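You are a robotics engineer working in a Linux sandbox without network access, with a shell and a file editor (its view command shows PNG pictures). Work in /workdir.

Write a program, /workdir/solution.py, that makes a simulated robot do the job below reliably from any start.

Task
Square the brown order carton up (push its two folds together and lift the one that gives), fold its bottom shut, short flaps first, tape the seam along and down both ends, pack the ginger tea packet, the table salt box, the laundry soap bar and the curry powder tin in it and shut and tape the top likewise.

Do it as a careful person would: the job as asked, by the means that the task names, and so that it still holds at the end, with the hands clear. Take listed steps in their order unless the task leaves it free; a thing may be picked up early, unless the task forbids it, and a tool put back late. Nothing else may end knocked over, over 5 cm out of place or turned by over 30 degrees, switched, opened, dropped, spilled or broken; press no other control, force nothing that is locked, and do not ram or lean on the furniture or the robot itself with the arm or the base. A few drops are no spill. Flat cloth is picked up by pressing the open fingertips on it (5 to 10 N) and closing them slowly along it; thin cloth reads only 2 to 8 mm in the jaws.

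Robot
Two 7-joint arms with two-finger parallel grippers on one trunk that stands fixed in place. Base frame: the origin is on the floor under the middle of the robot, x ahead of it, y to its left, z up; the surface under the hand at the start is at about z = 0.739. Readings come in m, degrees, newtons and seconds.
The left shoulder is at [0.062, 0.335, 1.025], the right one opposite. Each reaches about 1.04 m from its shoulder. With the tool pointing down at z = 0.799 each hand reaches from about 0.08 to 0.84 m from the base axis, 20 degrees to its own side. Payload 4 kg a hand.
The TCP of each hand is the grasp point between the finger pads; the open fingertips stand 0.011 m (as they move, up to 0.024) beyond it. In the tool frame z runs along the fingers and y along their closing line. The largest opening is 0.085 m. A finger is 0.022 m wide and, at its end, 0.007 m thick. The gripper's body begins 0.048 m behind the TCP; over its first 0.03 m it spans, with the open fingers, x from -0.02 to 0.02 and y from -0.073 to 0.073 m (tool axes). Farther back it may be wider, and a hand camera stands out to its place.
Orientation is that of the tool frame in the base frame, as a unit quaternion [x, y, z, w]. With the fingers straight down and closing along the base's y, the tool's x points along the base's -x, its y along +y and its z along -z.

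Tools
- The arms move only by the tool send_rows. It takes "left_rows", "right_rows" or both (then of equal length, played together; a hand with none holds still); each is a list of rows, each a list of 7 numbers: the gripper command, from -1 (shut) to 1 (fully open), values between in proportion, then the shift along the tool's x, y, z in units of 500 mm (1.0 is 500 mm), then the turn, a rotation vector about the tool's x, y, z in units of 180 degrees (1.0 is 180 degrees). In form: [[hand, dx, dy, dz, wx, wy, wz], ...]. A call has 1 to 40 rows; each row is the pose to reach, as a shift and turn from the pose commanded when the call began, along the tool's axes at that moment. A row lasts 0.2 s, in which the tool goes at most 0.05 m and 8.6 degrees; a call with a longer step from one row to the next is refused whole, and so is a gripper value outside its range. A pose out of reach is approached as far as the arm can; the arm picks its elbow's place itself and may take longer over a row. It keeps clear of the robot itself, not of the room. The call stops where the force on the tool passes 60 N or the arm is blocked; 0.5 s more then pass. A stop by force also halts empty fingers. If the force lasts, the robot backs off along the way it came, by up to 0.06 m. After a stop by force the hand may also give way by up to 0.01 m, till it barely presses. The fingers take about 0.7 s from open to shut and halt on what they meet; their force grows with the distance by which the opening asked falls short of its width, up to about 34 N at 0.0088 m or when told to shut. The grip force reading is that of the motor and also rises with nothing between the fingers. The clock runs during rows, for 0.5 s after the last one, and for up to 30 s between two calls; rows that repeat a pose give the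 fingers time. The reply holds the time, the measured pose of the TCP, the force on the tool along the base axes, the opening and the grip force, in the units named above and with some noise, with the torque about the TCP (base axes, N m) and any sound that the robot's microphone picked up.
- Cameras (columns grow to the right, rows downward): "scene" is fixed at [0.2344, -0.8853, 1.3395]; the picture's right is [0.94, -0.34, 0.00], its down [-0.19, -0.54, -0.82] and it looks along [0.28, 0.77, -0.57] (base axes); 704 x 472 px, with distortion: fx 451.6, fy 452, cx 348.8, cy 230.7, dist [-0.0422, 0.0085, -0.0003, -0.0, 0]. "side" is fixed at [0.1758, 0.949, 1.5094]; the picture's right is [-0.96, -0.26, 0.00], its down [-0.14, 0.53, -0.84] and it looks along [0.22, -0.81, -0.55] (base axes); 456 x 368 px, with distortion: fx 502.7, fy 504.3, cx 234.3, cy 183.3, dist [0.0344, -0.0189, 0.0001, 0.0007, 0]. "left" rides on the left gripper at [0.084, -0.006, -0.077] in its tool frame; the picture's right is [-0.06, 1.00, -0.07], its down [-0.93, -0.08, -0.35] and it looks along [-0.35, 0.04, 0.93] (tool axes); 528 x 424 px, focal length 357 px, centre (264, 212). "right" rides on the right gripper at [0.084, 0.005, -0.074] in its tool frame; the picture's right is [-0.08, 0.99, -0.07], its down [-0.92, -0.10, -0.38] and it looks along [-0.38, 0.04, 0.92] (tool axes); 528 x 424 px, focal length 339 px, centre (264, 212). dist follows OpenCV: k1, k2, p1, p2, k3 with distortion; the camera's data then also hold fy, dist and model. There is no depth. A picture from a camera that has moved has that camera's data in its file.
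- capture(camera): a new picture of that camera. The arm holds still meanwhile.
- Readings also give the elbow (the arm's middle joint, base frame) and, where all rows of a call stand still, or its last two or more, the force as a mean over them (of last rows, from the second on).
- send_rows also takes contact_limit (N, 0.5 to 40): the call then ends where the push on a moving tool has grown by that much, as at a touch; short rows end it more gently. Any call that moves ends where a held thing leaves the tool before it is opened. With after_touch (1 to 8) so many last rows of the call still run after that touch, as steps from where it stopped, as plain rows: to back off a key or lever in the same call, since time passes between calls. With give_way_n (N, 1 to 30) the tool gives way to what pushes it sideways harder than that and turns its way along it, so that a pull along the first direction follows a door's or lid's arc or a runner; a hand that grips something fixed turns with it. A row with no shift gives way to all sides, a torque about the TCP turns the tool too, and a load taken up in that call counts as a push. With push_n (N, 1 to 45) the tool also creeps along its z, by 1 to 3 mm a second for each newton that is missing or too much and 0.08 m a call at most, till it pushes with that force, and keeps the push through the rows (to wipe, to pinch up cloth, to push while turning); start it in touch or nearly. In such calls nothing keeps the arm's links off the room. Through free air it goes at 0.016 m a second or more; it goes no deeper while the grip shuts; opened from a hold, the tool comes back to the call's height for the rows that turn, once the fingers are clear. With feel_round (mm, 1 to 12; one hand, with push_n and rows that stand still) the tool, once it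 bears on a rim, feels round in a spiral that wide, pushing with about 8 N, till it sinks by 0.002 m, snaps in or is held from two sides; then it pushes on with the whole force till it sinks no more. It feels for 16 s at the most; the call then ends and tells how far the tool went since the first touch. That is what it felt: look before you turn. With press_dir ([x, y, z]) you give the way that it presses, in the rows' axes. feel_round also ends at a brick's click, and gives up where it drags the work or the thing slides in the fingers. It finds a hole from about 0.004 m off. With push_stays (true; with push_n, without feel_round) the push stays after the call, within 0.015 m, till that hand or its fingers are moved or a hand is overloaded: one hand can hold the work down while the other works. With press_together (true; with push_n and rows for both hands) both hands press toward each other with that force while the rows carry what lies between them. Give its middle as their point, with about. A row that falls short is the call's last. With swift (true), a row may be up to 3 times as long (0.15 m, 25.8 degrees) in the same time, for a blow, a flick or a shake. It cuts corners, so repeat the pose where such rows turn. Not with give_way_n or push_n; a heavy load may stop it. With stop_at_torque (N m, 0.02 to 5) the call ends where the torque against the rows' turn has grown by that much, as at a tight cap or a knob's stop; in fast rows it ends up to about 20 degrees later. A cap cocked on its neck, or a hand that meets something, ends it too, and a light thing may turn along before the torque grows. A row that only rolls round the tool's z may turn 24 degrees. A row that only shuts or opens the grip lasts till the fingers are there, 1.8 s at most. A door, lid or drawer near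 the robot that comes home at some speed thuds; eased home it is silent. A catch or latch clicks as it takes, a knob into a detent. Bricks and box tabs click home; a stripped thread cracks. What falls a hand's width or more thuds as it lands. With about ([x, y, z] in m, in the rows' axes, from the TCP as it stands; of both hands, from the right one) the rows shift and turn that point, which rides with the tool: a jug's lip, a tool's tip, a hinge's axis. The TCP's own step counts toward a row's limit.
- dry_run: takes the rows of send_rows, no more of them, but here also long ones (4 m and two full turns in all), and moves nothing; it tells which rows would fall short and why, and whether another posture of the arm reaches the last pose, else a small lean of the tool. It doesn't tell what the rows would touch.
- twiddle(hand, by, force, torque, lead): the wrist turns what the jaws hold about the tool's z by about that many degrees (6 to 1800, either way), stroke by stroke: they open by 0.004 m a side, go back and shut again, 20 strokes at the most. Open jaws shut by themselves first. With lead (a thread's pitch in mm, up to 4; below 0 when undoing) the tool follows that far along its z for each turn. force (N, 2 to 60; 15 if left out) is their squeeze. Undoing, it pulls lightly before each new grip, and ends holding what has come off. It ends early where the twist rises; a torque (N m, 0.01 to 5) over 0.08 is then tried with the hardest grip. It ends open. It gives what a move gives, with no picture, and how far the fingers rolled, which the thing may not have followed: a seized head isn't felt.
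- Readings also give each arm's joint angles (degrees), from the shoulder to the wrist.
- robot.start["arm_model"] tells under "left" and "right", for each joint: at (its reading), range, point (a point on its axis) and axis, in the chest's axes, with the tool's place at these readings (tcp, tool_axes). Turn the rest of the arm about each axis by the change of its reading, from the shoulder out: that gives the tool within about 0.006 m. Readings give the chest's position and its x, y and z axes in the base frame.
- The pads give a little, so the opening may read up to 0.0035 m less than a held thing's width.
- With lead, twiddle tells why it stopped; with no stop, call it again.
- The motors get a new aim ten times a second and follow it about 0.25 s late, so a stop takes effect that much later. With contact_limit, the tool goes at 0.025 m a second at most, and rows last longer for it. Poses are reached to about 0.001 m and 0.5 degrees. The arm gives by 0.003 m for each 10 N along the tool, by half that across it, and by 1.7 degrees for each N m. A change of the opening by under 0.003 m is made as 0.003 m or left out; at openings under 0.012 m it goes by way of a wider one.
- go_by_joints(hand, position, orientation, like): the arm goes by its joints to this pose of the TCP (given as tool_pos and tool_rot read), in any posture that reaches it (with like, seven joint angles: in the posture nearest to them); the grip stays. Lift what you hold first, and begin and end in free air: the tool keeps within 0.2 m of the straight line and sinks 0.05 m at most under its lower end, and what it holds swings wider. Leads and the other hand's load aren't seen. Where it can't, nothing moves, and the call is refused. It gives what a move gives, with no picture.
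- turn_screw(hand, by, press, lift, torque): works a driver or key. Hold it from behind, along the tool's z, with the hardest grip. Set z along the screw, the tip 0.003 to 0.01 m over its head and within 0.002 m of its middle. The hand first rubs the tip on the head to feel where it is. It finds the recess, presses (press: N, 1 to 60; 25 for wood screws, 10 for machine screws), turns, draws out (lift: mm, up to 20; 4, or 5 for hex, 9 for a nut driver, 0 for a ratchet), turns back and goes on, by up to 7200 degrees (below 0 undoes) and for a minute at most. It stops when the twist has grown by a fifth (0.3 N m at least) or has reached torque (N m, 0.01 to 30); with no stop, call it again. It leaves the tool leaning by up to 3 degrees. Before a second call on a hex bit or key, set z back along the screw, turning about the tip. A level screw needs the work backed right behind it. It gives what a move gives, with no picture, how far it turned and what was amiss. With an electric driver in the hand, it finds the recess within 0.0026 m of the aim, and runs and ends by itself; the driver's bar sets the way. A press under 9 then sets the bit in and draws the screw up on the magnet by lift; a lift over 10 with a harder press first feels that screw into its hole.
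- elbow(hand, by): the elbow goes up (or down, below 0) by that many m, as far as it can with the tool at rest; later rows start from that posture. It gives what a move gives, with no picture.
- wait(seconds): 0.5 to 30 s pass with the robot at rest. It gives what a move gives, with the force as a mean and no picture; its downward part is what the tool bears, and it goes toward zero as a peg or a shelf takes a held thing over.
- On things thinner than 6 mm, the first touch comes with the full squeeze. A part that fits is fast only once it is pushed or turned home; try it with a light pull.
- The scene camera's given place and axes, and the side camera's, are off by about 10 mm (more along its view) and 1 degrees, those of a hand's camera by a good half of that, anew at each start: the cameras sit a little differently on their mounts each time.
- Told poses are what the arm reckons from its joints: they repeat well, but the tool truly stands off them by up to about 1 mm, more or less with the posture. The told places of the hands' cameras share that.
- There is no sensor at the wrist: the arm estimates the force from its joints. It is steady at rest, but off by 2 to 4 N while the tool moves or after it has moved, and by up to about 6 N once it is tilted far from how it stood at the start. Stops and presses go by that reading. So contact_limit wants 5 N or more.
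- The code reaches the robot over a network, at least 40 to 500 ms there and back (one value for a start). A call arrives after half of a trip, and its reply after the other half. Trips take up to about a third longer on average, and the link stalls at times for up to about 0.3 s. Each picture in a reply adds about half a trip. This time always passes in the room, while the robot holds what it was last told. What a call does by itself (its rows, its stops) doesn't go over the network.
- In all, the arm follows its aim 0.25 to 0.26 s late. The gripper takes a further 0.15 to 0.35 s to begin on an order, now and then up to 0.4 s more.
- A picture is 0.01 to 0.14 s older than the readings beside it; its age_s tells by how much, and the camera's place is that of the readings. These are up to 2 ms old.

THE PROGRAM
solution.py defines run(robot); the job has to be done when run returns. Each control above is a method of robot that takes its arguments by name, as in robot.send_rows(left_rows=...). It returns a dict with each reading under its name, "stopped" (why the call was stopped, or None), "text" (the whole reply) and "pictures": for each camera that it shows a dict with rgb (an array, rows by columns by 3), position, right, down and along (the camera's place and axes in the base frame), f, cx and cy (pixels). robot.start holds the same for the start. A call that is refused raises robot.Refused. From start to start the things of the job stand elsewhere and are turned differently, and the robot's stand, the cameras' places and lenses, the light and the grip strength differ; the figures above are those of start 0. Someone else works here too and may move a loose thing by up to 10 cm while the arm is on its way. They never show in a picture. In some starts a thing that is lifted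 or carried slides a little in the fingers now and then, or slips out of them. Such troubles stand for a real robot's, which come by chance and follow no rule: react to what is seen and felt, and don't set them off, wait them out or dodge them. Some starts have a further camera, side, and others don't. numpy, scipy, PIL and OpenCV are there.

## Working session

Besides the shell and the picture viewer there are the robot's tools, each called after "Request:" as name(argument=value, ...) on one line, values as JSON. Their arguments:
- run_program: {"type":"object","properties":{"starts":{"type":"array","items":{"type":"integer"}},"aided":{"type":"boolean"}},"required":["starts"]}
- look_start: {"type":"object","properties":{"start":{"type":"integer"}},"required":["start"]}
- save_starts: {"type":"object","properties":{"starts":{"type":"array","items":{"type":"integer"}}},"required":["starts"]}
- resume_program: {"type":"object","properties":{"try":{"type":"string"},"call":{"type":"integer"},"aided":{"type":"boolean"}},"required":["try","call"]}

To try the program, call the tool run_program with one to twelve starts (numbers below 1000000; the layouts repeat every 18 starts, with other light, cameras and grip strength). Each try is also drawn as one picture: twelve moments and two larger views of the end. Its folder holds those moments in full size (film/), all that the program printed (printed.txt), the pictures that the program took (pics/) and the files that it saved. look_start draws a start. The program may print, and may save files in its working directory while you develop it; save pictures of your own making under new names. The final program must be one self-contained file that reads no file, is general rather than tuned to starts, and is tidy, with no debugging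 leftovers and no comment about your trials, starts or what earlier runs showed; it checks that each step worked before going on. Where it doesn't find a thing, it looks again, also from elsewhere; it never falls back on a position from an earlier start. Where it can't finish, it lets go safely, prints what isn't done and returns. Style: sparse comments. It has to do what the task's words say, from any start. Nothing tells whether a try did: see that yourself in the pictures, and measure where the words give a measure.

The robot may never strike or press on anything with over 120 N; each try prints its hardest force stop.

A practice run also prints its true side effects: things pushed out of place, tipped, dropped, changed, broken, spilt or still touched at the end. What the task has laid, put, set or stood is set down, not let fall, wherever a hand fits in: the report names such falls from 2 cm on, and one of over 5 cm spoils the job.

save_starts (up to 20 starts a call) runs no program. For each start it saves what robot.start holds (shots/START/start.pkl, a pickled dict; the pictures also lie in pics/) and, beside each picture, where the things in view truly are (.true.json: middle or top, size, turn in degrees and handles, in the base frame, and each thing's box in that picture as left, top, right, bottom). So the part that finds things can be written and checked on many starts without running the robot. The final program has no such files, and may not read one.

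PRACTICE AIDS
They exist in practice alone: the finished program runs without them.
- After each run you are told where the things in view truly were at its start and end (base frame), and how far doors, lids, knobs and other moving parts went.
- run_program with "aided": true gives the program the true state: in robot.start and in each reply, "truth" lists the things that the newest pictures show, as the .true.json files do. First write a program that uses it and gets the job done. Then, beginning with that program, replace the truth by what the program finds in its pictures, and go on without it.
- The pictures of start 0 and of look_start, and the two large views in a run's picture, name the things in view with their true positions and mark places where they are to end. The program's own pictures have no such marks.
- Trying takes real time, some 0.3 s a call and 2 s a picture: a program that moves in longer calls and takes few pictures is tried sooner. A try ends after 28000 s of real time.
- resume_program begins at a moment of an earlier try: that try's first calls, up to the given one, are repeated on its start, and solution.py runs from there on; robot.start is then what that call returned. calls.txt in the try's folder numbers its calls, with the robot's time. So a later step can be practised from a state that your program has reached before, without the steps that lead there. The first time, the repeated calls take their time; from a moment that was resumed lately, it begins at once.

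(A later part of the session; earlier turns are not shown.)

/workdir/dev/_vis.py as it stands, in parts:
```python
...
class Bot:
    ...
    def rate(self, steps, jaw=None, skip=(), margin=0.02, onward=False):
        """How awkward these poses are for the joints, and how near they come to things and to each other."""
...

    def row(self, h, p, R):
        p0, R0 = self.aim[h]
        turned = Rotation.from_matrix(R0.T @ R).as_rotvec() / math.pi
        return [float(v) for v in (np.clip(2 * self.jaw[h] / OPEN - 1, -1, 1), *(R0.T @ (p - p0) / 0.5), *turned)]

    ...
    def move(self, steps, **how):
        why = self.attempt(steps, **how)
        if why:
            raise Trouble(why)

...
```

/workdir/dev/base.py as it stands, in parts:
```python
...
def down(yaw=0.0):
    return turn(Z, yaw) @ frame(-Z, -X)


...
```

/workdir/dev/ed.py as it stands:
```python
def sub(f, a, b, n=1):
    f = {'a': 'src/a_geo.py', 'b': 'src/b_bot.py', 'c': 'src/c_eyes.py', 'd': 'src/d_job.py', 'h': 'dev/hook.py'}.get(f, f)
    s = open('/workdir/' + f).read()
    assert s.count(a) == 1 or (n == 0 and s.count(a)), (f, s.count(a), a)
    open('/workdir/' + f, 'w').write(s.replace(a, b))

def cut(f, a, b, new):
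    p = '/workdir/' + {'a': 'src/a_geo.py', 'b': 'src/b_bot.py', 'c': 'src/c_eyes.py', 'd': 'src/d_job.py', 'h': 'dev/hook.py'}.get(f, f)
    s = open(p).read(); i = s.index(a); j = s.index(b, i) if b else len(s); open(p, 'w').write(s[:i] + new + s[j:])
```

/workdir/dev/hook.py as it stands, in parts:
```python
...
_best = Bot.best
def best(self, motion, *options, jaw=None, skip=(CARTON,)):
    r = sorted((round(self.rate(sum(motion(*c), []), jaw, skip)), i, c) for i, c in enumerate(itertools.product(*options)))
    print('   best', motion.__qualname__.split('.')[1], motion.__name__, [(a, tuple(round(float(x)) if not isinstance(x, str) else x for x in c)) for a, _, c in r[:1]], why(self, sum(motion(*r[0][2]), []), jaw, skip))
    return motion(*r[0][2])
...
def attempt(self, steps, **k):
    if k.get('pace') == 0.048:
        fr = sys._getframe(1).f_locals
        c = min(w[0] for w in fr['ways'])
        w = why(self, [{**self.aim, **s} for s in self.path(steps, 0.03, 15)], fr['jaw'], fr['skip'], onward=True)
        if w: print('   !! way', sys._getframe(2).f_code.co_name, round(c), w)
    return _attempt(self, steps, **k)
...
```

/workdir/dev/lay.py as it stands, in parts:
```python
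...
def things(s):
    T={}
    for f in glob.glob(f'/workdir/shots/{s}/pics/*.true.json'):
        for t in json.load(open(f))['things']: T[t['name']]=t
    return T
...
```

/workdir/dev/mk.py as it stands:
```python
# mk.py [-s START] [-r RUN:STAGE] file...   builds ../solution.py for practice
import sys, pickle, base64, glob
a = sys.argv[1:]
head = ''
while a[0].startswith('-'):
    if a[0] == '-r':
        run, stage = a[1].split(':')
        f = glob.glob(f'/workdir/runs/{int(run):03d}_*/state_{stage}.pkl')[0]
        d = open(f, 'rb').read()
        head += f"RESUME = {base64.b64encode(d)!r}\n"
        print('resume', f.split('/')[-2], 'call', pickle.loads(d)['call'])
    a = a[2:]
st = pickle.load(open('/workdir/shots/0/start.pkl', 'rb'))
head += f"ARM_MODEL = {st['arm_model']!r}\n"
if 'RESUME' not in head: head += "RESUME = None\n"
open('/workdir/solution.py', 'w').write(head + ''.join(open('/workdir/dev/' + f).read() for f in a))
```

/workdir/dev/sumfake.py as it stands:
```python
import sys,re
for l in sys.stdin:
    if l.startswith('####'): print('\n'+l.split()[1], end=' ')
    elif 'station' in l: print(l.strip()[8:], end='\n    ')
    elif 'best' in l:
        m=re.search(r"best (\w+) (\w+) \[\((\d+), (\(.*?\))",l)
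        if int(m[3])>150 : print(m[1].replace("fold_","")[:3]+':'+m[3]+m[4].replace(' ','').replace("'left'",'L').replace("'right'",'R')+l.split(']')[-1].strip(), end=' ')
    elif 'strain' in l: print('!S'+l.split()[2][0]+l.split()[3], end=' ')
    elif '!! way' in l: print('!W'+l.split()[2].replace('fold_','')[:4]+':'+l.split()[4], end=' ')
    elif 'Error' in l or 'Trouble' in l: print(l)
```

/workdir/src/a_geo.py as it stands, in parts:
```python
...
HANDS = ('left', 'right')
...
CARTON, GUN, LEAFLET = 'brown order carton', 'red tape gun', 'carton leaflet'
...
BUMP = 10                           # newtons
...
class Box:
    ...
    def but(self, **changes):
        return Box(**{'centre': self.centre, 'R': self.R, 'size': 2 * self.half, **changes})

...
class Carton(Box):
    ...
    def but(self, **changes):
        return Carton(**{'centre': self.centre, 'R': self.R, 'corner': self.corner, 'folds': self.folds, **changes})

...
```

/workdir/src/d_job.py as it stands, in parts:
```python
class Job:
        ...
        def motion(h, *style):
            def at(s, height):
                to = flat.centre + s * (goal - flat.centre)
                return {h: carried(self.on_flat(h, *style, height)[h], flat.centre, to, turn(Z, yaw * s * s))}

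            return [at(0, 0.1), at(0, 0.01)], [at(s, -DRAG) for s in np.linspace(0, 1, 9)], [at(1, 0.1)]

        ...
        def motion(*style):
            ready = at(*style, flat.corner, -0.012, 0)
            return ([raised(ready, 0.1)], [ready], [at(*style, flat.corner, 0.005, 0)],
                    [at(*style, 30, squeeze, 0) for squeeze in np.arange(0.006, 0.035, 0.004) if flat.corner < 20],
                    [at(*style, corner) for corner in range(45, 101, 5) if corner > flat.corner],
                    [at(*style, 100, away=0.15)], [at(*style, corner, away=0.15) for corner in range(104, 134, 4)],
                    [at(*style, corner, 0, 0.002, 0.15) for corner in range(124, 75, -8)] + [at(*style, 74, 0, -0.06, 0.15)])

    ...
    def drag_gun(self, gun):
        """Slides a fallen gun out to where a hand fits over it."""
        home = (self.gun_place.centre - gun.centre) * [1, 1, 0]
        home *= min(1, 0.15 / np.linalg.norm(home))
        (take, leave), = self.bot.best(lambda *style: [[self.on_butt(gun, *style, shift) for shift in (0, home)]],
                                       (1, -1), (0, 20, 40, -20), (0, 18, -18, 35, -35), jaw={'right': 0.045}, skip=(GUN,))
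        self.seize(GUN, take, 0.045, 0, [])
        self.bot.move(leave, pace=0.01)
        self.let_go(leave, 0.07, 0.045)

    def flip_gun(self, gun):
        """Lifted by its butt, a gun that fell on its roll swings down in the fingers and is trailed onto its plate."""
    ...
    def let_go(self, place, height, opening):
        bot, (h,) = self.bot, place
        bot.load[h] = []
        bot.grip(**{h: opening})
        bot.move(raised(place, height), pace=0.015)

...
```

```bash
cd /workdir && grep -v ":travel" runs/066_start212/log.txt | sed -E 's/ +/ /g; s/the force on the tool.*/CONTACT/; s/\| [a-z]+:.*moved/moved/' | cut -c1-160 | head -36
```

```text
===== 6 shut and tape the bottom call 177 cpu 0
 find 187 s-23 s-2 s9 s10 s13 s70 s10 s67 f95 red tape g err [3.2 0.3 1.5] dy0.9 moved [-76. 294.] 179
 best drag_gun <lambda> [(68, (1, 0, 35))] 
 confirm 189 red tape g f85/7
190 514s seize:bot.move(take, pace=0.015, contact |r F[-2 -1 0] gap45 g0 
191 516s seize:bot.grip(**{h: squeeze}) |r F[-2 -2 5] gap30 g34 d[0 0 3] 
192 520s drag_gun:self.bot.move(leave, pace=0.01) |r F[2 3 7] gap29 g34 d[1 2 4] 
193 shot [[0.567, -0.434, 0.763], 4.0, 174]
194 522s let_go:bot.grip(**{h: opening}) |r F[1 0 0] gap45 g0 d[1 2 4] 
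195 524s let_go:bot.move(raised(place, height), pa |r F[0 0 0] gap45 g0 
 find 199 s83 f90 brown orde err [ 0.6 0.1 -1.3] dy0.5 corner 89.2 folds [91. 53. 0. 0.] moved [-0. -7.] 0
 find 203 s9 s41 f84 s9 s69 f96 red tape g err [1.7 0.6 1.5] dy0.4 moved [ 39. -141.] 2
 best flip_gun motion [(13, (1, 30))] 
 confirm 205 red tape g f95/1
206 548s seize:bot.move(take, pace=0.015, contact |r F[0 0 0] gap45 g0 
207 550s seize:bot.grip(**{h: squeeze}) |r F[ 0 -2 0] gap22 g35 
208 557s flip_gun:bot.move(up, pace=0.015) |r F[ 1 1 -6] gap22 g35 
209 shot [[0.662, -0.418, 0.931], 9.0, 99]
211 571s flip_gun:bot.move(down, pace=0.012, hold=2) |r F[-3 -2 11] gap22 g34 d[-1 -2 8] 
212 shot [[0.604, -0.589, 0.768], 47.0, 6]
213 573s flip_gun:bot.move(down, pace=0.012, hold=2) |r F[-5 4 34] gap22 g35 d[ 2 -2 22] 
214 shot [[0.604, -0.589, 0.768], 47.0, 6]
215 576s let_go:bot.grip(**{h: opening}) |r F[-1 0 0] gap46 g0 d[ 4 -2 23] 
216 578s let_go:bot.move(raised(place, height), pa |r F[ 0 1 -3] gap46 g0 d[ -4 2 -22] 
 find 221 s82 f91 brown orde err [ 0.5 -0. -1.3] dy0.5 corner 89.3 folds [91. 52. 0. 0.] moved [ 0. -0.] 0
 find 227 s32 s35 f35 f20 s81 s49 f95 f60 s84 s46 f100 f64 red tape g err [ 0.9 0.6 -0.5] dy0.1 moved [ 35. -160.] 179
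 find 231 s84 f92 brown orde err [ 0.5 -0.1 -1.3] dy0.5 corner 89.4 folds [92. 52. 0. 0.] moved [ 0. -0.] 0
 best fold_long_flaps motion [(1, ('left', 25, 0, 1))] 
233 615s fold_long_flaps:bot.move(near) |l F[-1 1 2] gap0 g28 
234 623s fold_long_flaps:bot.move(folding, pace=0.012, hold |l F[-4 0 21] gap0 g26 d[ 2 -3 13] 
235 625s fold_long_flaps:bot.move({'right': shifted(bot.aim |r F[1 0 0] gap85 g0 
 best fold_long_flaps motion [(1, ('right', 25, 0, 1))] 
237 633s fold_long_flaps:bot.move(near) |r F[ 0 -2 0] gap0 g26 
238 641s fold_long_flaps:bot.move(folding, pace=0.012, hold |r F[-4 1 28] gap0 g25 d[-1 2 14] 
239 645s fold_long_flaps:bot.move([{'left': shifted(bot.aim |l F[-1 4 19] gap0 g25 d[ 2 -1 13] 
240 647s fold_long_flaps:bot.move({'right': shifted(bot.aim |r F[ 1 0 -2] gap0 g26 
```

```bash
cd /workdir && cat > /tmp/e6.py <<'EOF'
exec(open('dev/ed.py').read())
sub('d', """        bot.move(down, pace=0.012, hold=2)
        self.let_go(down[-1], 0.07, 0.045)
""", """        bot.move(down[:-1], pace=0.015)
        bot.attempt(down[-1], pace=0.005, contact_limit=BUMP)
        self.let_go(down[-1], 0.09, 0.045)
        self.things[GUN] = self.gun_place
""")
sub('d', """        self.let_go(leave, 0.07, 0.045)
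""", """        self.let_go(leave, 0.07, 0.045)
        self.things[GUN] = gun.but(centre=gun.centre + home)
""")
cut('b', "    def best(", "    def row(", '''    def ranked(self, motion, *options, jaw=None, skip=(CARTON,)):
        """A motion (a list of phases, each a list of steps) in all combinations of the options, the handiest first."""
        return sorted(itertools.starmap(motion, itertools.product(*options)),
                      key=lambda phases: self.rate(sum(phases, []), jaw, skip))

    def best(self, motion, *options, **rating):
        return self.ranked(motion, *options, **rating)[0]

    def each(self, motion, *options, **rating):
        """The best motion of two hands that each have their own choice of the options."""
        def together(left, right):
            return [[{**a, **b} for a, b in zip(*phase)] for phase in zip(left, right)]

        return self.best(together, *(self.ranked(motion, [h], *options, **rating)[:5] for h in HANDS), **rating)

''')
sub('h', "round(float(x)) if not isinstance(x, str) else x for x in c", "0 if isinstance(x, list) else round(float(x)) if not isinstance(x, str) else x for x in c")
sub('h', "motion.__qualname__.split('.')[1], motion.__name__", "sys._getframe(1 + (motion.__name__ == 'together')).f_code.co_name, 'm'")
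EOF
python3 /tmp/e6.py; cat fk.sh; ./fk.sh 12 5 13 2>&1 | cut -c1-200 | tail -30
```

```text
#!/bin/bash
export OMP_NUM_THREADS=1 OPENBLAS_NUM_THREADS=1
a=("$@"); n=$(( (${#a[@]}+1)/2 ))
python3 dev/fake.py ${a[@]:0:n} > /tmp/f1.txt 2>&1 &
: > /tmp/f2.txt; [ ${#a[@]} -gt 1 ] && python3 dev/fake.py ${a[@]:n} > /tmp/f2.txt 2>&1; wait
cat /tmp/f1.txt /tmp/f2.txt > /tmp/f.txt; python3 dev/sumfake.py < /tmp/f.txt

12 [ 0.5   -0.14   0.751] 195 90 flat [ 0.457 -0.212  0.737] in the way 2
    Traceback (most recent call last):
  File "/workdir/dev/sumfake.py", line 7, in <module>
    if int(m[3])>150 : print(m[1].replace("fold_","")[:3]+':'+m[3]+m[4].replace(' ','').replace("'left'",'L').replace("'right'",'R')+l.split(']')[-1].strip(), end=' ')
           ~^^^
TypeError: 'NoneType' object is not subscriptable
```

```bash
cd /workdir; sed -i "s/.f_code.co_name, 'm', /.f_code.co_name, 'motion', /" dev/hook.py && ./fk.sh 12 5 13 2>&1 | cut -c1-260 | tail -12
```

```text
12 [ 0.5   -0.14   0.751] 195 90 flat [ 0.457 -0.212  0.737] in the way 2
    Traceback (most recent call last):
  File "/workdir/dev/sumfake.py", line 7, in <module>
    if int(m[3])>150 : print(m[1].replace("fold_","")[:3]+':'+m[3]+m[4].replace(' ','').replace("'left'",'L').replace("'right'",'R')+l.split(']')[-1].strip(), end=' ')
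           ~^^^
TypeError: 'NoneType' object is not subscriptable
```

```bash
cd /workdir && sed -n 4,8p dev/sumfake.py | cut -c1-200; grep -m3 best /tmp/f.txt
```

```text
    elif 'station' in l: print(l.strip()[8:], end='\n    ')
    elif 'best' in l:
        m=re.search(r"best (\w+) (\w+) \[\((\d+), (\(.*?\))",l)
        if int(m[3])>150 : print(m[1].replace("fold_","")[:3]+':'+m[3]+m[4].replace(' ','').replace("'left'",'L').replace("'right'",'R')+l.split(']')[-1].strip(), end=' ')
    elif 'strain' in l: print('!S'+l.split()[2][0]+l.split()[3], end=' ')
   best transfer motion [(1, ('right', 0, 10, 90))] 
   best transfer motion [(1, ('left', 180, 0, 0))] 
  File "solution.py", line 1706, in best
```

```bash
cd /workdir && grep -A14 -m1 "in best" /tmp/f.txt | cut -c1-160
```

```text
  File "solution.py", line 1706, in best
  File "solution.py", line 1706, in <genexpr>
TypeError: float() argument must be a string or a real number, not 'tuple'

31 shot 

######## 5
reached 2 draw the carton in setbacks 0
===== 0 find the things call 0 cpu 3
1 6s achieve:travel   |l F[0 0 0] gap85 g0 q[ 18  23   0  42   0 101  -2]  rip
2 12s achieve:travel   |r F[0 0 0] gap85 g0 q[-15  20   0  49   0  92   1]  rip
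   station [ 0.44 -0.11  0.75] 210 70 flat [ 0.372 -0.213  0.736] in the way 3
3 17s achieve:travel   |l F[0 0 0] gap85 g0 q[ 20  24   0  97 -49  65 107]  rip
4 21s achieve:travel   |r F[0 0 0] gap85 g0 q[-61   7   0 124 -37  84 143]  rip
===== 1 move the goods aside call 4 cpu 3
```

```bash
cd /workdir && cat dev/hook.py && cat mk.py
```

```text
import pickle, base64, sys, traceback, time
np.set_printoptions(precision=3, suppress=True, linewidth=200)


def truth(rep):
    t = rep.get('truth')
    if t is None:
        return {}
    if isinstance(t, dict):
        t = t.get('things', t)
    if isinstance(t, dict):
        out = {}
        for v in t.values():
            for a in (v['things'] if isinstance(v, dict) else v):
                out[a['name']] = a
        return out
    return {a['name']: a for a in t}


def carton_truth(T):
    k = 'brown order carton '
    if any(k + n + ' wall' not in T for n in ('right', 'back', 'left')):
        print('   no carton truth', [n[len(k):] for n in T if n.startswith(k)])
        return None
    FR, BR, BL = (np.array(T[k + n + ' wall']['pivot']) for n in ('right', 'back', 'left'))
    R = frame(-unit(T[k + 'back wall']['axis']), BL - BR)
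    c = (np.array(T[k + 'right wall']['centre']) + T[k + 'left wall']['centre']) / 2
    return Carton(c, R, T[k + 'right wall']['now'])


def brief(T):
    s = ''
    for n, t in T.items():
        if n.startswith('brown') and 'now' in t:
            short = ''.join(w[0] for w in n.split()[3:])
            s += f"{short}:{t['now']:.0f} " * (abs(t['now']) > 2.5 and short not in ('bw', 'lw'))
    if CARTON in T: s += f"{T[CARTON]['centre']} y{T[CARTON]['yaw']} t{T[CARTON]['tilt']}"
    return s


BOT = []


class Spy:
    def __init__(self, robot, calls=0):
        self.robot, self.calls, self.start, self.Refused = robot, calls, robot.start, robot.Refused
        self.first, self.T = truth(robot.start), {}

    def __getattr__(self, name):
        def call(**k):
            r = getattr(self.robot, name)(**k)
            self.calls += 1
            self.first = {**truth(r), **self.first}
            st = traceback.extract_stack()[:-1]
            f = [f for f in st if f.name in Job.__dict__][-1:] or st[-1:]
            where = f"{f[0].name}:{SOURCE[f[0].lineno - 1].strip()[:34]}"
            if any(f.name == 'travel' for f in st): where = f[0].name + ':travel'
            if name == 'capture':
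                T = self.T = truth(r)
                pickle.dump((k['camera'], T, r.get('pictures', {}).get(k['camera'])), open(f'shot_{self.calls:03d}.pkl', 'wb')) if k['camera'] in HANDS else 0
                if k['camera'] not in HANDS: print(self.calls, 'shot', brief(T) if 'flip_gun' not in WATCH else [T.get(GUN, {}).get(k) for k in ('centre', 'yaw', 'tilt')])
            else:
                s = ''
                for h in HANDS:
                    if h + '_rows' in k or k.get('hand') == h:
                        F = r.get(h + '_mean force') or r[h + '_wrist_force']
                        s += f" |{h[0]} F{np.round(F).astype(int)} gap{r[h + '_finger_gap'] * 1000:.0f} g{r[h + '_grip_force']:.0f}"
                        if BOT and h + '_rows' in k and 'travel' not in where:
                            p0, R0 = BOT[0].aim[h]
                            d = (np.array(r[h + '_tool_pos']) - p0 - R0 @ np.array(k[h + '_rows'][-1][1:4]) * 0.5) * 1000
                            if np.abs(d).max() > 1.4: s += f' d{np.round(d).astype(int)}'
                        if 'travel' in where or r['stopped']: s += f" q{np.round(r[h + '_joint angles']).astype(int)}"
                print(self.calls, f"{r['t']:.0f}s", where, name * (name != 'send_rows'), s, r['stopped'] or '', r.get('heard') or '')
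                if WATCH and f[0].name in WATCH and name == 'send_rows' and 'travel' not in where and 'find' not in where:
                    self.capture(camera=WATCH[0])
            return r
        return call


class Keep(pickle.Pickler):
    def persistent_id(self, o):
        if isinstance(o, Spy): return 'robot'
        if isinstance(o, type) and globals().get(o.__name__) is o: return o.__name__


def run(robot):
    import io
    spy = Spy(robot)
    sys.__stdout__ = sys.stdout
    OUT = sys.stdout = io.StringIO()
    first = 0
    if RESUME:
        import zlib
        u = pickle.Unpickler(io.BytesIO(zlib.decompress(base64.b64decode(RESUME))))
        u.persistent_load = lambda k: spy if k == 'robot' else globals()[k]
        spy.calls, first, job = u.load()
    else:
        job = Job(spy)
    if hasattr(job, 'slope'): job.gun_style = job.slope, dict(GRASPS)[job.slope]
    BOT.append(job.bot)
    for i, (name, action, done) in list(enumerate(job.steps()))[first:LAST + 1] + [(min(LAST + 1, 14), ('end', 0, lambda: 1))]:
        job.eyes.overview = job.eyes.latest = []
        if i: job.eyes.seen = np.float32(job.eyes.seen > 0.5)
        with open(f'state_{i}_{spy.calls}.pkl', 'wb') as f:
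            Keep(f).dump((spy.calls, i, job))
        print('=====', i, name, 'call', spy.calls, 'cpu', round(time.process_time()))
        try:
            job.achieve(action, done)
        except Exception:
            print('FAILED', traceback.format_exc()[-700:])
            break
    spy.capture(camera='scene')
    sys.stdout = sys.__stdout__
    print('reached', i, name, 'setbacks', OUT.getvalue().count('Setback'))
    open('log.txt', 'w').write(OUT.getvalue())
    pickle.dump((spy.first, vars(job.eyes.top)), open('first.pkl', 'wb'))


def why(self, steps, jaw, skip, margin=0.02, onward=False):
    out, bodies = [], []
    for h, poses in by_hand(steps).items():
        resting = all(pose is self.aim[h] for pose in poses)
        poses = poses[:1] if resting else poses
        strain, q, elbows = self.arm[h].plan(poses, self.joints(h) if onward else None)
        points, radii = self.spheres(h, poses, elbows, (jaw or {}).get(h, self.jaw[h]))
        bodies.append((points, radii))
        if resting: continue
        room = Arm.LIMITS - np.abs(q); k, j = np.unravel_index(room.argmin(), room.shape)
        if strain > 150: out.append(f'{h[0]}S{strain:.0f}q{j + 1}={q[k, j]:.0f}@{k}/{len(q)}')
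        for n, box in self.things.items():
            g = box.distance(points) - radii; k, j = np.unravel_index(g.argmin(), g.shape)
            if n not in skip and g.min() < 0.008: out.append(f'{h[0]}{j}-{n.split()[1]}{g.min() * 1000:.0f}@{k}/{len(g)}')
    if len(bodies) == 2:
        (a, ra), (b, rb) = bodies
        g = np.linalg.norm(a[:, :, None] - b[:, None], axis=3) - ra[:, None] - rb; k, i, j = np.unravel_index(g.argmin(), g.shape)
        if g.min() < 0.008: out.append(f'l{i}-r{j}:{g.min() * 1000:.0f}@{k}/{len(g)}')
    return ','.join(out)


_best = Bot.best
def best(self, motion, *options, jaw=None, skip=(CARTON,)):
    r = sorted((round(self.rate(sum(motion(*c), []), jaw, skip)), i, c) for i, c in enumerate(itertools.product(*options)))
    print('   best', sys._getframe(1 + (motion.__name__ == 'together')).f_code.co_name, 'motion', [(a, tuple(0 if isinstance(x, list) else round(float(x)) if not isinstance(x, str) else x for x in c)) for a, _, c in r[:1]], why(self, sum(motion(*r[0][2]), []), jaw, skip))
    return motion(*r[0][2])
Bot.best = best

_attempt = Bot.attempt
def attempt(self, steps, **k):
    if k.get('pace') == 0.048:
        fr = sys._getframe(1).f_locals
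        c = min(w[0] for w in fr['ways'])
        w = why(self, [{**self.aim, **s} for s in self.path(steps, 0.03, 15)], fr['jaw'], fr['skip'], onward=True)
        if w: print('   !! way', sys._getframe(2).f_code.co_name, round(c), w)
    return _attempt(self, steps, **k)
Bot.attempt = attempt

_room = Job.choose_station
def choose_station(self):
    _room(self)
    print('   station', self.station, round(heading(self.seam)) % 360, self.gun_style[0], 'flat', self.things[CARTON].centre, 'in the way', len(self.in_the_way()))
Job.choose_station = choose_station
_feel = Job.feel
def feel(self, *a):
    r = _feel(self, *a)
    print('   felt', round(r * 1000, 1), 'table', round(self.bot.table + r, 4), 'true', self.bot.robot.first.get(TIN, {}).get('foot_top_z'))
    return r
Job.feel = feel


def versus(name, thing, T):
    if name not in T: return f'{name[:10]} at {thing.centre} y{heading(thing.R[:, 0]):.0f}'
    t = T[name]
    c = thing.centre
    if name == CARTON: c = c - thing.R @ swung(-X, Y, thing.corner) * HALF_WIDTH
    s = f"{name[:10]} err {((c - t['centre']) * 1000).round(1)} dy{wrap(heading(thing.R[:, 0]) - t['yaw'], 90):.1f}"
    if name == CARTON: s += f' corner {thing.corner:.1f} folds {np.round(thing.folds).ravel()} | {brief(T)}'
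    return s


_find, _fit, _seek, _confirm = Eyes.find, Eyes.fit, Eyes.seek, Eyes.confirm
LOG = []
def find(self, name, *a, **k):
    LOG.clear()
    old = self.things.get(name)
    try:
        return _find(self, name, *a, **k)
    finally:
        t = self.things.get(name)
        print('   find', self.bot.robot.calls, ' '.join(LOG), t and versus(name, t, self.bot.robot.T), old and f'moved {((t.centre - old.centre) * 1000).round()[:2]} {angle(t.R, old.R):.0f}')
def confirm(self, name, *a):
    LOG.clear()
    try:
        return _confirm(self, name, *a)
    finally:
        print('   confirm', self.bot.robot.calls, name[:10], ' '.join(LOG))
def fit(self, name, thing, shots, **k):
    r = _fit(self, name, thing, shots, **k)
    LOG.append(f'f{r[0] * 100:.0f}' + f'/{np.linalg.norm(r[1].centre - thing.centre) * 1000:.0f}' * (sys._getframe(1).f_code.co_name == 'confirm'))
    if k: print('   calibrated', round(r[0], 2), *[(f[:3] * 1000).round(1).tolist() + np.degrees(f[3:]).round(2).tolist() for f in self.fix.values()], versus(name, r[1], self.bot.robot.T)[10:45], 'tint', np.round([*self.tint.values()], 2).ravel())
    return r
def seek(self, *a, **k):
    r = _seek(self, *a, **k)
    LOG.append(f's{r[0] * 100:.0f}')
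    return r
Eyes.find, Eyes.fit, Eyes.seek, Eyes.confirm = find, fit, seek, confirm

_gog = Job.check_gun
def check_gun(self):
    _gog(self); grasp = self.gun_hold
    g, t = held_gun(self.bot.pose('right'), grasp), self.bot.robot.T.get(GUN)
    s = ''
    if t:
        c, h = (g.R.T @ (np.array(v) - g.centre) for v in (t['centre'], t['handles'][0]))
        s = f'true: nose {math.degrees(math.atan2(c[2] - h[2], c[0] - h[0])):+.1f} centre {(c * 1000).round()}'
    print('   GUN droop', round(self.gun_style[0] + heading(grasp[1][[0, 2], 2]), 1), 'slide', round((grasp[0] - HANDLE)[0] * 1000), 'bias', (self.gun_bias * [1, 1000]).round(1), s)
Job.check_gun = check_gun
#!/usr/bin/env python3
# mk.py [-r RUN[:START]:STAGE] [-l LAST] [-w cam,stage,...] [-v] [-f] [extra files]   (-v real vision, -f final)
import sys, base64, glob
a = sys.argv[1:]
resume, last, watch, eyes, final, out = None, 99, [], 'src/c_eyes.py', False, 'solution.py'
while a and a[0].startswith('-'):
    k = a.pop(0)
    if k == '-r':
        run, stage = a.pop(0).split(':')
        f = glob.glob(f'/workdir/runs/{int(run.split("_")[0]):03d}_*{(run.split("_") + [""])[1]}/**/state_{stage}_*.pkl', recursive=True)[0]
        resume = base64.b64encode(__import__('zlib').compress(open(f, 'rb').read()))
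        print('resume', f)
    if k == '-l': last = int(a.pop(0))
    if k == '-w': watch = a.pop(0).split(',')
    if k == '-s': eyes = 'dev/stub.py'
    if k == '-f': final, eyes = True, 'src/c_eyes.py'
    if k == '-o': out = a.pop(0)
s = ''.join(open('/workdir/' + f).read() for f in ['src/a_geo.py', 'src/b_bot.py', eyes, 'src/d_job.py'])
if not final:
    s = s.replace("(offset - off) @ way", "(offset - off) @ way; print('   @', round(offset @ way * 1000), round((ROLLER_GIVE - lack) * 1000), 'R' * bot.heard.count('rip') or '-', round(off @ left * 1000), round(offset @ left * 1000))")
    src = s.split('\n')
    s += f'\nRESUME = {resume!r}\nLAST = {last}\nWATCH = {watch!r}\nSOURCE = {src!r} + [""] * 999\n' + open('/workdir/dev/hook.py').read()
    s += ''.join(open('/workdir/' + f).read() for f in a)
open('/workdir/' + out, 'w').write(s)
```

```bash
cd /workdir && cat src/b_bot.py && cat fk.sh
```

```text
class Bot:
    """Moves the hands through steps (a pose for each hand named) and keeps them clear of the known things."""
    # Spheres (x, y, z, radius) that cover gripper, camera and wrist in the tool's axes.
    BODY = [(0, 0.048, -0.05, 0.022), (0, -0.048, -0.05, 0.022), (0, 0.048, -0.08, 0.024), (0, -0.048, -0.08, 0.024),
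            (0, 0, -0.115, 0.04), (0, 0, -0.17, 0.045), (0, 0, -0.24, 0.05), (0, 0, -0.31, 0.06),
            (0.082, 0, -0.096, 0.027), (0.06, 0, -0.164, 0.038), (-0.038, 0, -0.1, 0.022)]

    def __init__(self, robot):
        self.robot = robot
        self.last = robot.start
        self.arm = {h: Arm(h, robot.start) for h in HANDS}
        self.aim = {h: self.pose(h) for h in HANDS}
        self.jaw = {h: self.gap(h) for h in HANDS}
        self.load = {h: [] for h in HANDS}
        self.things = {'trunk': Box((-0.06, 0, 1.1), np.eye(3), (0.08, 0.08, 0.9))}
        self.table = 0.74
        self.heard = ''

    def pose(self, h):
        return np.array(self.last[h + '_tool_pos']), Rotation.from_quat(self.last[h + '_tool_rot']).as_matrix()

    def gap(self, h):
        return self.last[h + '_finger_gap']

    def force(self, h):
        return np.array(self.last.get(h + '_mean force') or self.last[h + '_wrist_force'])

    def holds(self, h):
        return self.gap(h) > self.jaw[h] + 0.0005 and self.last[h + '_grip_force'] > 3

    def joints(self, h):
        return np.array(self.last[h + '_joint angles'])

    def spheres(self, h, poses, elbows, gap):
        own = np.array(self.BODY + [(0, s * (gap / 2 + 0.004), z, 0.011) for s in (1, -1)
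                                    for z in (-0.02, tip_length(gap) - 0.011)] + self.load[h])
        hand = np.array([p + own[:, :3] @ R.T for p, R in poses])
        wrist, shoulder = hand[:, 7], self.arm[h].shoulder
        links = [wrist + s * (elbows - wrist) for s in (0.25, 0.5, 0.75, 1)]
        links += [elbows + s * (shoulder - elbows) for s in (0.25, 0.5, 0.75, 1)]
        links += [links[-1] - Z * 0.1, links[-1] - Z * 0.2]
        return np.concatenate([hand, np.stack(links, 1)], 1), np.r_[own[:, 3], [0.055] * len(links)]

    def rate(self, steps, jaw=None, skip=(), margin=0.02, onward=False):
        """How awkward these poses are for the joints, and how near they come to things and to each other."""
        cost, bodies, gaps, tracks = 0.0, [], [], by_hand(steps)
        for h, poses in tracks.items():
            resting = all(pose is self.aim[h] for pose in poses)
            poses = poses[:1] if resting else poses
            strain, _, elbows = self.arm[h].plan(poses, self.joints(h) if onward else None)
            points, radii = self.spheres(h, poses, elbows, (jaw or {}).get(h, self.jaw[h]))
            bodies.append((points, radii))
            if not resting:
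                cost += strain
                gaps += [(box.distance(points) - radii).min(1) for name, box in self.things.items() if name not in skip]
                gaps.append((points[..., 2] - radii).min(1) - self.table + margin)
        if len(bodies) == 2:
            (a, ra), (b, rb) = bodies
            gaps.append((np.linalg.norm(a[:, :, None] - b[:, None], axis=3) - ra[:, None] - rb).min((1, 2)))
        return cost + sum(500 * (np.maximum(0, 1 - gap / margin) ** 2 + np.maximum(0, gap / -0.002) ** 2).sum() for gap in gaps)

    def ranked(self, motion, *options, jaw=None, skip=(CARTON,)):
        """A motion (a list of phases, each a list of steps) in all combinations of the options, the handiest first."""
        return sorted(itertools.starmap(motion, itertools.product(*options)),
                      key=lambda phases: self.rate(sum(phases, []), jaw, skip))

    def best(self, motion, *options, **rating):
        return self.ranked(motion, *options, **rating)[0]

    def each(self, motion, *options, **rating):
        """The best motion of two hands that each have their own choice of the options."""
            return [[{**a, **b} for a, b in zip(*phase)] for phase in zip(left, right)]

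        return self.best(together, *(self.ranked(motion, [h], *options, **rating)[:5] for h in HANDS), **rating)

    def row(self, h, p, R):
        p0, R0 = self.aim[h]
        turned = Rotation.from_matrix(R0.T @ R).as_rotvec() / math.pi
        return [float(v) for v in (np.clip(2 * self.jaw[h] / OPEN - 1, -1, 1), *(R0.T @ (p - p0) / 0.5), *turned)]

    def send(self, fine, **options):
        """Plays one row for each step. Returns why the rows ended early, or None."""
        rows = {h + '_rows': [self.row(h, *pose) for pose in poses] for h, poses in by_hand(fine).items()}
        self.last = self.robot.send_rows(**rows, **options)
        self.heard += self.last.get('heard') or ''
        why = self.last['stopped']
        self.aim.update({h: self.pose(h) for h in HANDS} if why else fine[-1])
        for h in fine[-1]:
            if not within(self.pose(h), self.aim[h], 0.02 + 0.001 * np.linalg.norm(self.force(h))):
                why = f'the {h} hand fell short'
                self.aim.update({h: self.pose(h) for h in fine[-1]})
        for h in HANDS:
            if self.load[h] and not self.holds(h):
                self.load[h] = []
                raise Trouble(f'the {h} hand lost what it held')
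        return why

    def path(self, steps, pace, deg):
        now, fine = dict(self.aim), []
        for to in steps if isinstance(steps, list) else [steps]:
            n = math.ceil(max(max(np.linalg.norm(to[h][0] - now[h][0]) / pace, angle(now[h][1], to[h][1]) / deg, 1)
                              for h in to))
            fine += [{h: blend(now[h], to[h], (i + 1) / n) for h in to} for i in range(n)]
            now = to
        return fine

    def attempt(self, steps, pace=0.03, deg=8.0, hold=0, jaw=None, **options):
        """Returns why the hands did not get through the steps, or None."""
        fine, before = self.path(steps, pace, deg), dict(self.aim)
        fine += fine[-1:] * hold
        self.jaw.update({h: jaw[h] for h in fine[0] if h in (jaw or {}) and not self.load[h]})
        while fine:
            why = self.send(fine[:40], **options)
            parted = re.search(r'row (\d+) \(\w+ hand\): the held thing left', why or '')
            if parted:
                # Empty fingers that come off the card count as having lost it.
                fine = self.path([{**before, **step} for step in fine[int(parted[1]) - 1:]], pace, deg)
            elif why:
                return why
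            else:
                fine = fine[40:]
        return None

    def move(self, steps, **how):
        why = self.attempt(steps, **how)
        if why:
            raise Trouble(why)

    def insist(self, h, step):
        """Moves on past the step by as much as the arm gives under its load."""
        self.move({h: shifted(step[h], self.aim[h][0] - self.pose(h)[0])}, hold=3)

    def grip(self, **jaws):
        self.attempt({h: self.aim[h] for h in jaws}, hold=1, jaw=jaws)

    def route(self, h, poses, height, inward):
        """Waypoints to the first of these poses, turning the tool the way round that its joints allow."""
        arm, home = self.arm[h], np.array([0.42, self.arm[h].side * 0.3, 0])
        ends = []
        for p, R in (self.aim[h], poses[0]):
            via = p + inward * (home - p)
            ends.append((np.r_[via[:2], max(p[2], height)], R))
        q0 = arm.plan([self.aim[h], ends[0]], self.joints(h))[1][-1]
        q1 = arm.plan([ends[1]] + poses)[1][0]
        n = math.ceil(np.abs(q1 - q0).max() / 30 + 1e-6)
        middle = [(ends[0][0] + s * (ends[1][0] - ends[0][0]), arm.orientation(q0 + s * (q1 - q0)))
                  for s in np.arange(1, n) / n]
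        return [ends[0]] + middle + [ends[1], poses[0]]

    def travel(self, steps, jaw=None, skip=()):
        """Takes the hands through free air to the first step, in postures that suit the later ones."""
        todo = by_hand(steps)
        while todo:
            ways = []
            for (h, poses), rise, inward in itertools.product(todo.items(), (0, 0.06, 0.12, 0.2, 0.3, 0.4), (0, 0.35, 0.8)):
                low = min(self.aim[h][0][2], poses[0][0][2])
                way = [{h: pose} for pose in self.route(h, poses, low + rise, inward)]
                fine = [{**self.aim, **step} for step in self.path(way, 0.03, 15)]
                ways.append((self.rate(fine, jaw, skip, 0.03, onward=True) + 8 * len(fine), h, way))
            _, h, way = min(ways, key=lambda w: w[0])
            poses = todo.pop(h)
            if self.attempt(way, pace=0.048, deg=8.4, jaw=jaw) or self.joints(h)[5] < 0:
                self.untwist(h, poses)
            self.settle(h, poses[0])

    def settle(self, h, goal):
        """After a stop, or with a load, the hand stands a little off its aim."""
        if not within(self.pose(h), goal, 0.0015):
            self.aim[h] = self.pose(h)
            self.move({h: goal})

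    def untwist(self, h, poses):
        p, R = poses[0]
        try:
            self.last = self.robot.go_by_joints(hand=h, position=(p + Z * 0.05).tolist(),
                                                orientation=Rotation.from_matrix(R).as_quat().tolist(),
                                                like=self.arm[h].plan(poses)[1][0].tolist())
        except self.robot.Refused as refusal:
            raise Trouble(f'the {h} hand cannot get there: {refusal}') from None
        self.aim[h] = self.pose(h)
        self.move({h: poses[0]})
#!/bin/bash
export OMP_NUM_THREADS=1 OPENBLAS_NUM_THREADS=1
a=("$@"); n=$(( (${#a[@]}+1)/2 ))
python3 dev/fake.py ${a[@]:0:n} > /tmp/f1.txt 2>&1 &
: > /tmp/f2.txt; [ ${#a[@]} -gt 1 ] && python3 dev/fake.py ${a[@]:n} > /tmp/f2.txt 2>&1; wait
cat /tmp/f1.txt /tmp/f2.txt > /tmp/f.txt; python3 dev/sumfake.py < /tmp/f.txt
```

```bash
cd /workdir && sed -i 's/0 if isinstance(x, list) else/0 if isinstance(x, (list, tuple)) else/' dev/hook.py && head -20 dev/fake.py && time ./fk.sh 12 5 13 2>&1 | tail -30
```

```text
# offline kinematic stand-in: python3 dev/fake.py START...
import sys, pickle, os, numpy as np, json, glob, itertools, subprocess
sys.path.insert(0, '/workdir/dev')
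from lay import things
from scipy.spatial.transform import Rotation
S = globals()
subprocess.run(['/workdir/mk.py','-o',f'dev/_sol{sys.argv[1]}.py'])
exec(compile(open(f'/workdir/dev/_sol{sys.argv[1]}.py').read(), 'solution.py', 'exec')); os.remove(f'/workdir/dev/_sol{sys.argv[1]}.py')
class Fake:
    class Refused(Exception): pass
    def __init__(s, n):
        s.start = pickle.load(open(f'/workdir/shots/{n}/start.pkl', 'rb'))
        s.T = things(n)
        c = np.array(s.T[CARTON]['centre'])
        e = c[0] - 0.126 - max(0.02, c[0] - 0.53)
        s.top = Box([e + 0.35, c[1] - 0.07, 0.74], np.eye(3), (0.7, 1.3, 2))
        f = f'/workdir/keep/first_{n % 18}.pkl'
        if os.path.exists(f):
            T, t = pickle.load(open(f, 'rb')); s.top = Box(t['centre'], t['R'], 2 * t['half'])
            dz = c[2] - T[CARTON]['centre'][2]

12 [ 0.5   -0.14   0.751] 195 90 flat [ 0.457 -0.212  0.737] in the way 2
    !Wput:rS206q6=108@9/27 !Wview:l12-order-2@13/14 !Wview:l12-order-3@11/12 sho:272(1,8,35,35) 
5 [ 0.44 -0.11  0.75] 210 70 flat [ 0.372 -0.213  0.736] in the way 3
    sho:336(1,0,35,55)l9-r20:8@0/19 !Wshor:l9-r20:8@19/20 lon:162(L,45,16,1) !Wlong:lS228q4=128@29/30 !Wtape:rS720q6=112@37/42 !Sr705 tum:216(0,0)lS206q4=136@1/17 !Wview:lS163q6=105@1/23 !Wview:l14-order-0@16/17 !Wview:l12-order0@12/13 sho:492(1,0,35,55) lon:478(L,45,16,1)lS267q4=139@1/14 !Wlong:lS152q4=135@29/30 lon:160(R,45,0,1) 
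13 [ 0.5   -0.12   0.768] 195 95 flat [ 0.514 -0.102  0.754] in the way 2
    tum:347(0,0)rS346q6=112@16/17 !Wview:rS220q6=109@0/18 !Wtape:rS303q6=111@16/28 tum:262(0,0)rS241q4=138@2/17 !Wview:lS304q7=170@21/27,l14-order-6@24/27 !Sl885 !Wview:lS305q7=169@3/33,l14-order-6@0/33 !Wview:l14-order-13@14/15 sho:272(1,8,35,35) 
real	0m28.096s
user	0m40.715s
sys	0m0.243s
```

```bash
cd /workdir && ./mk.py
```

```text
(no output)
```

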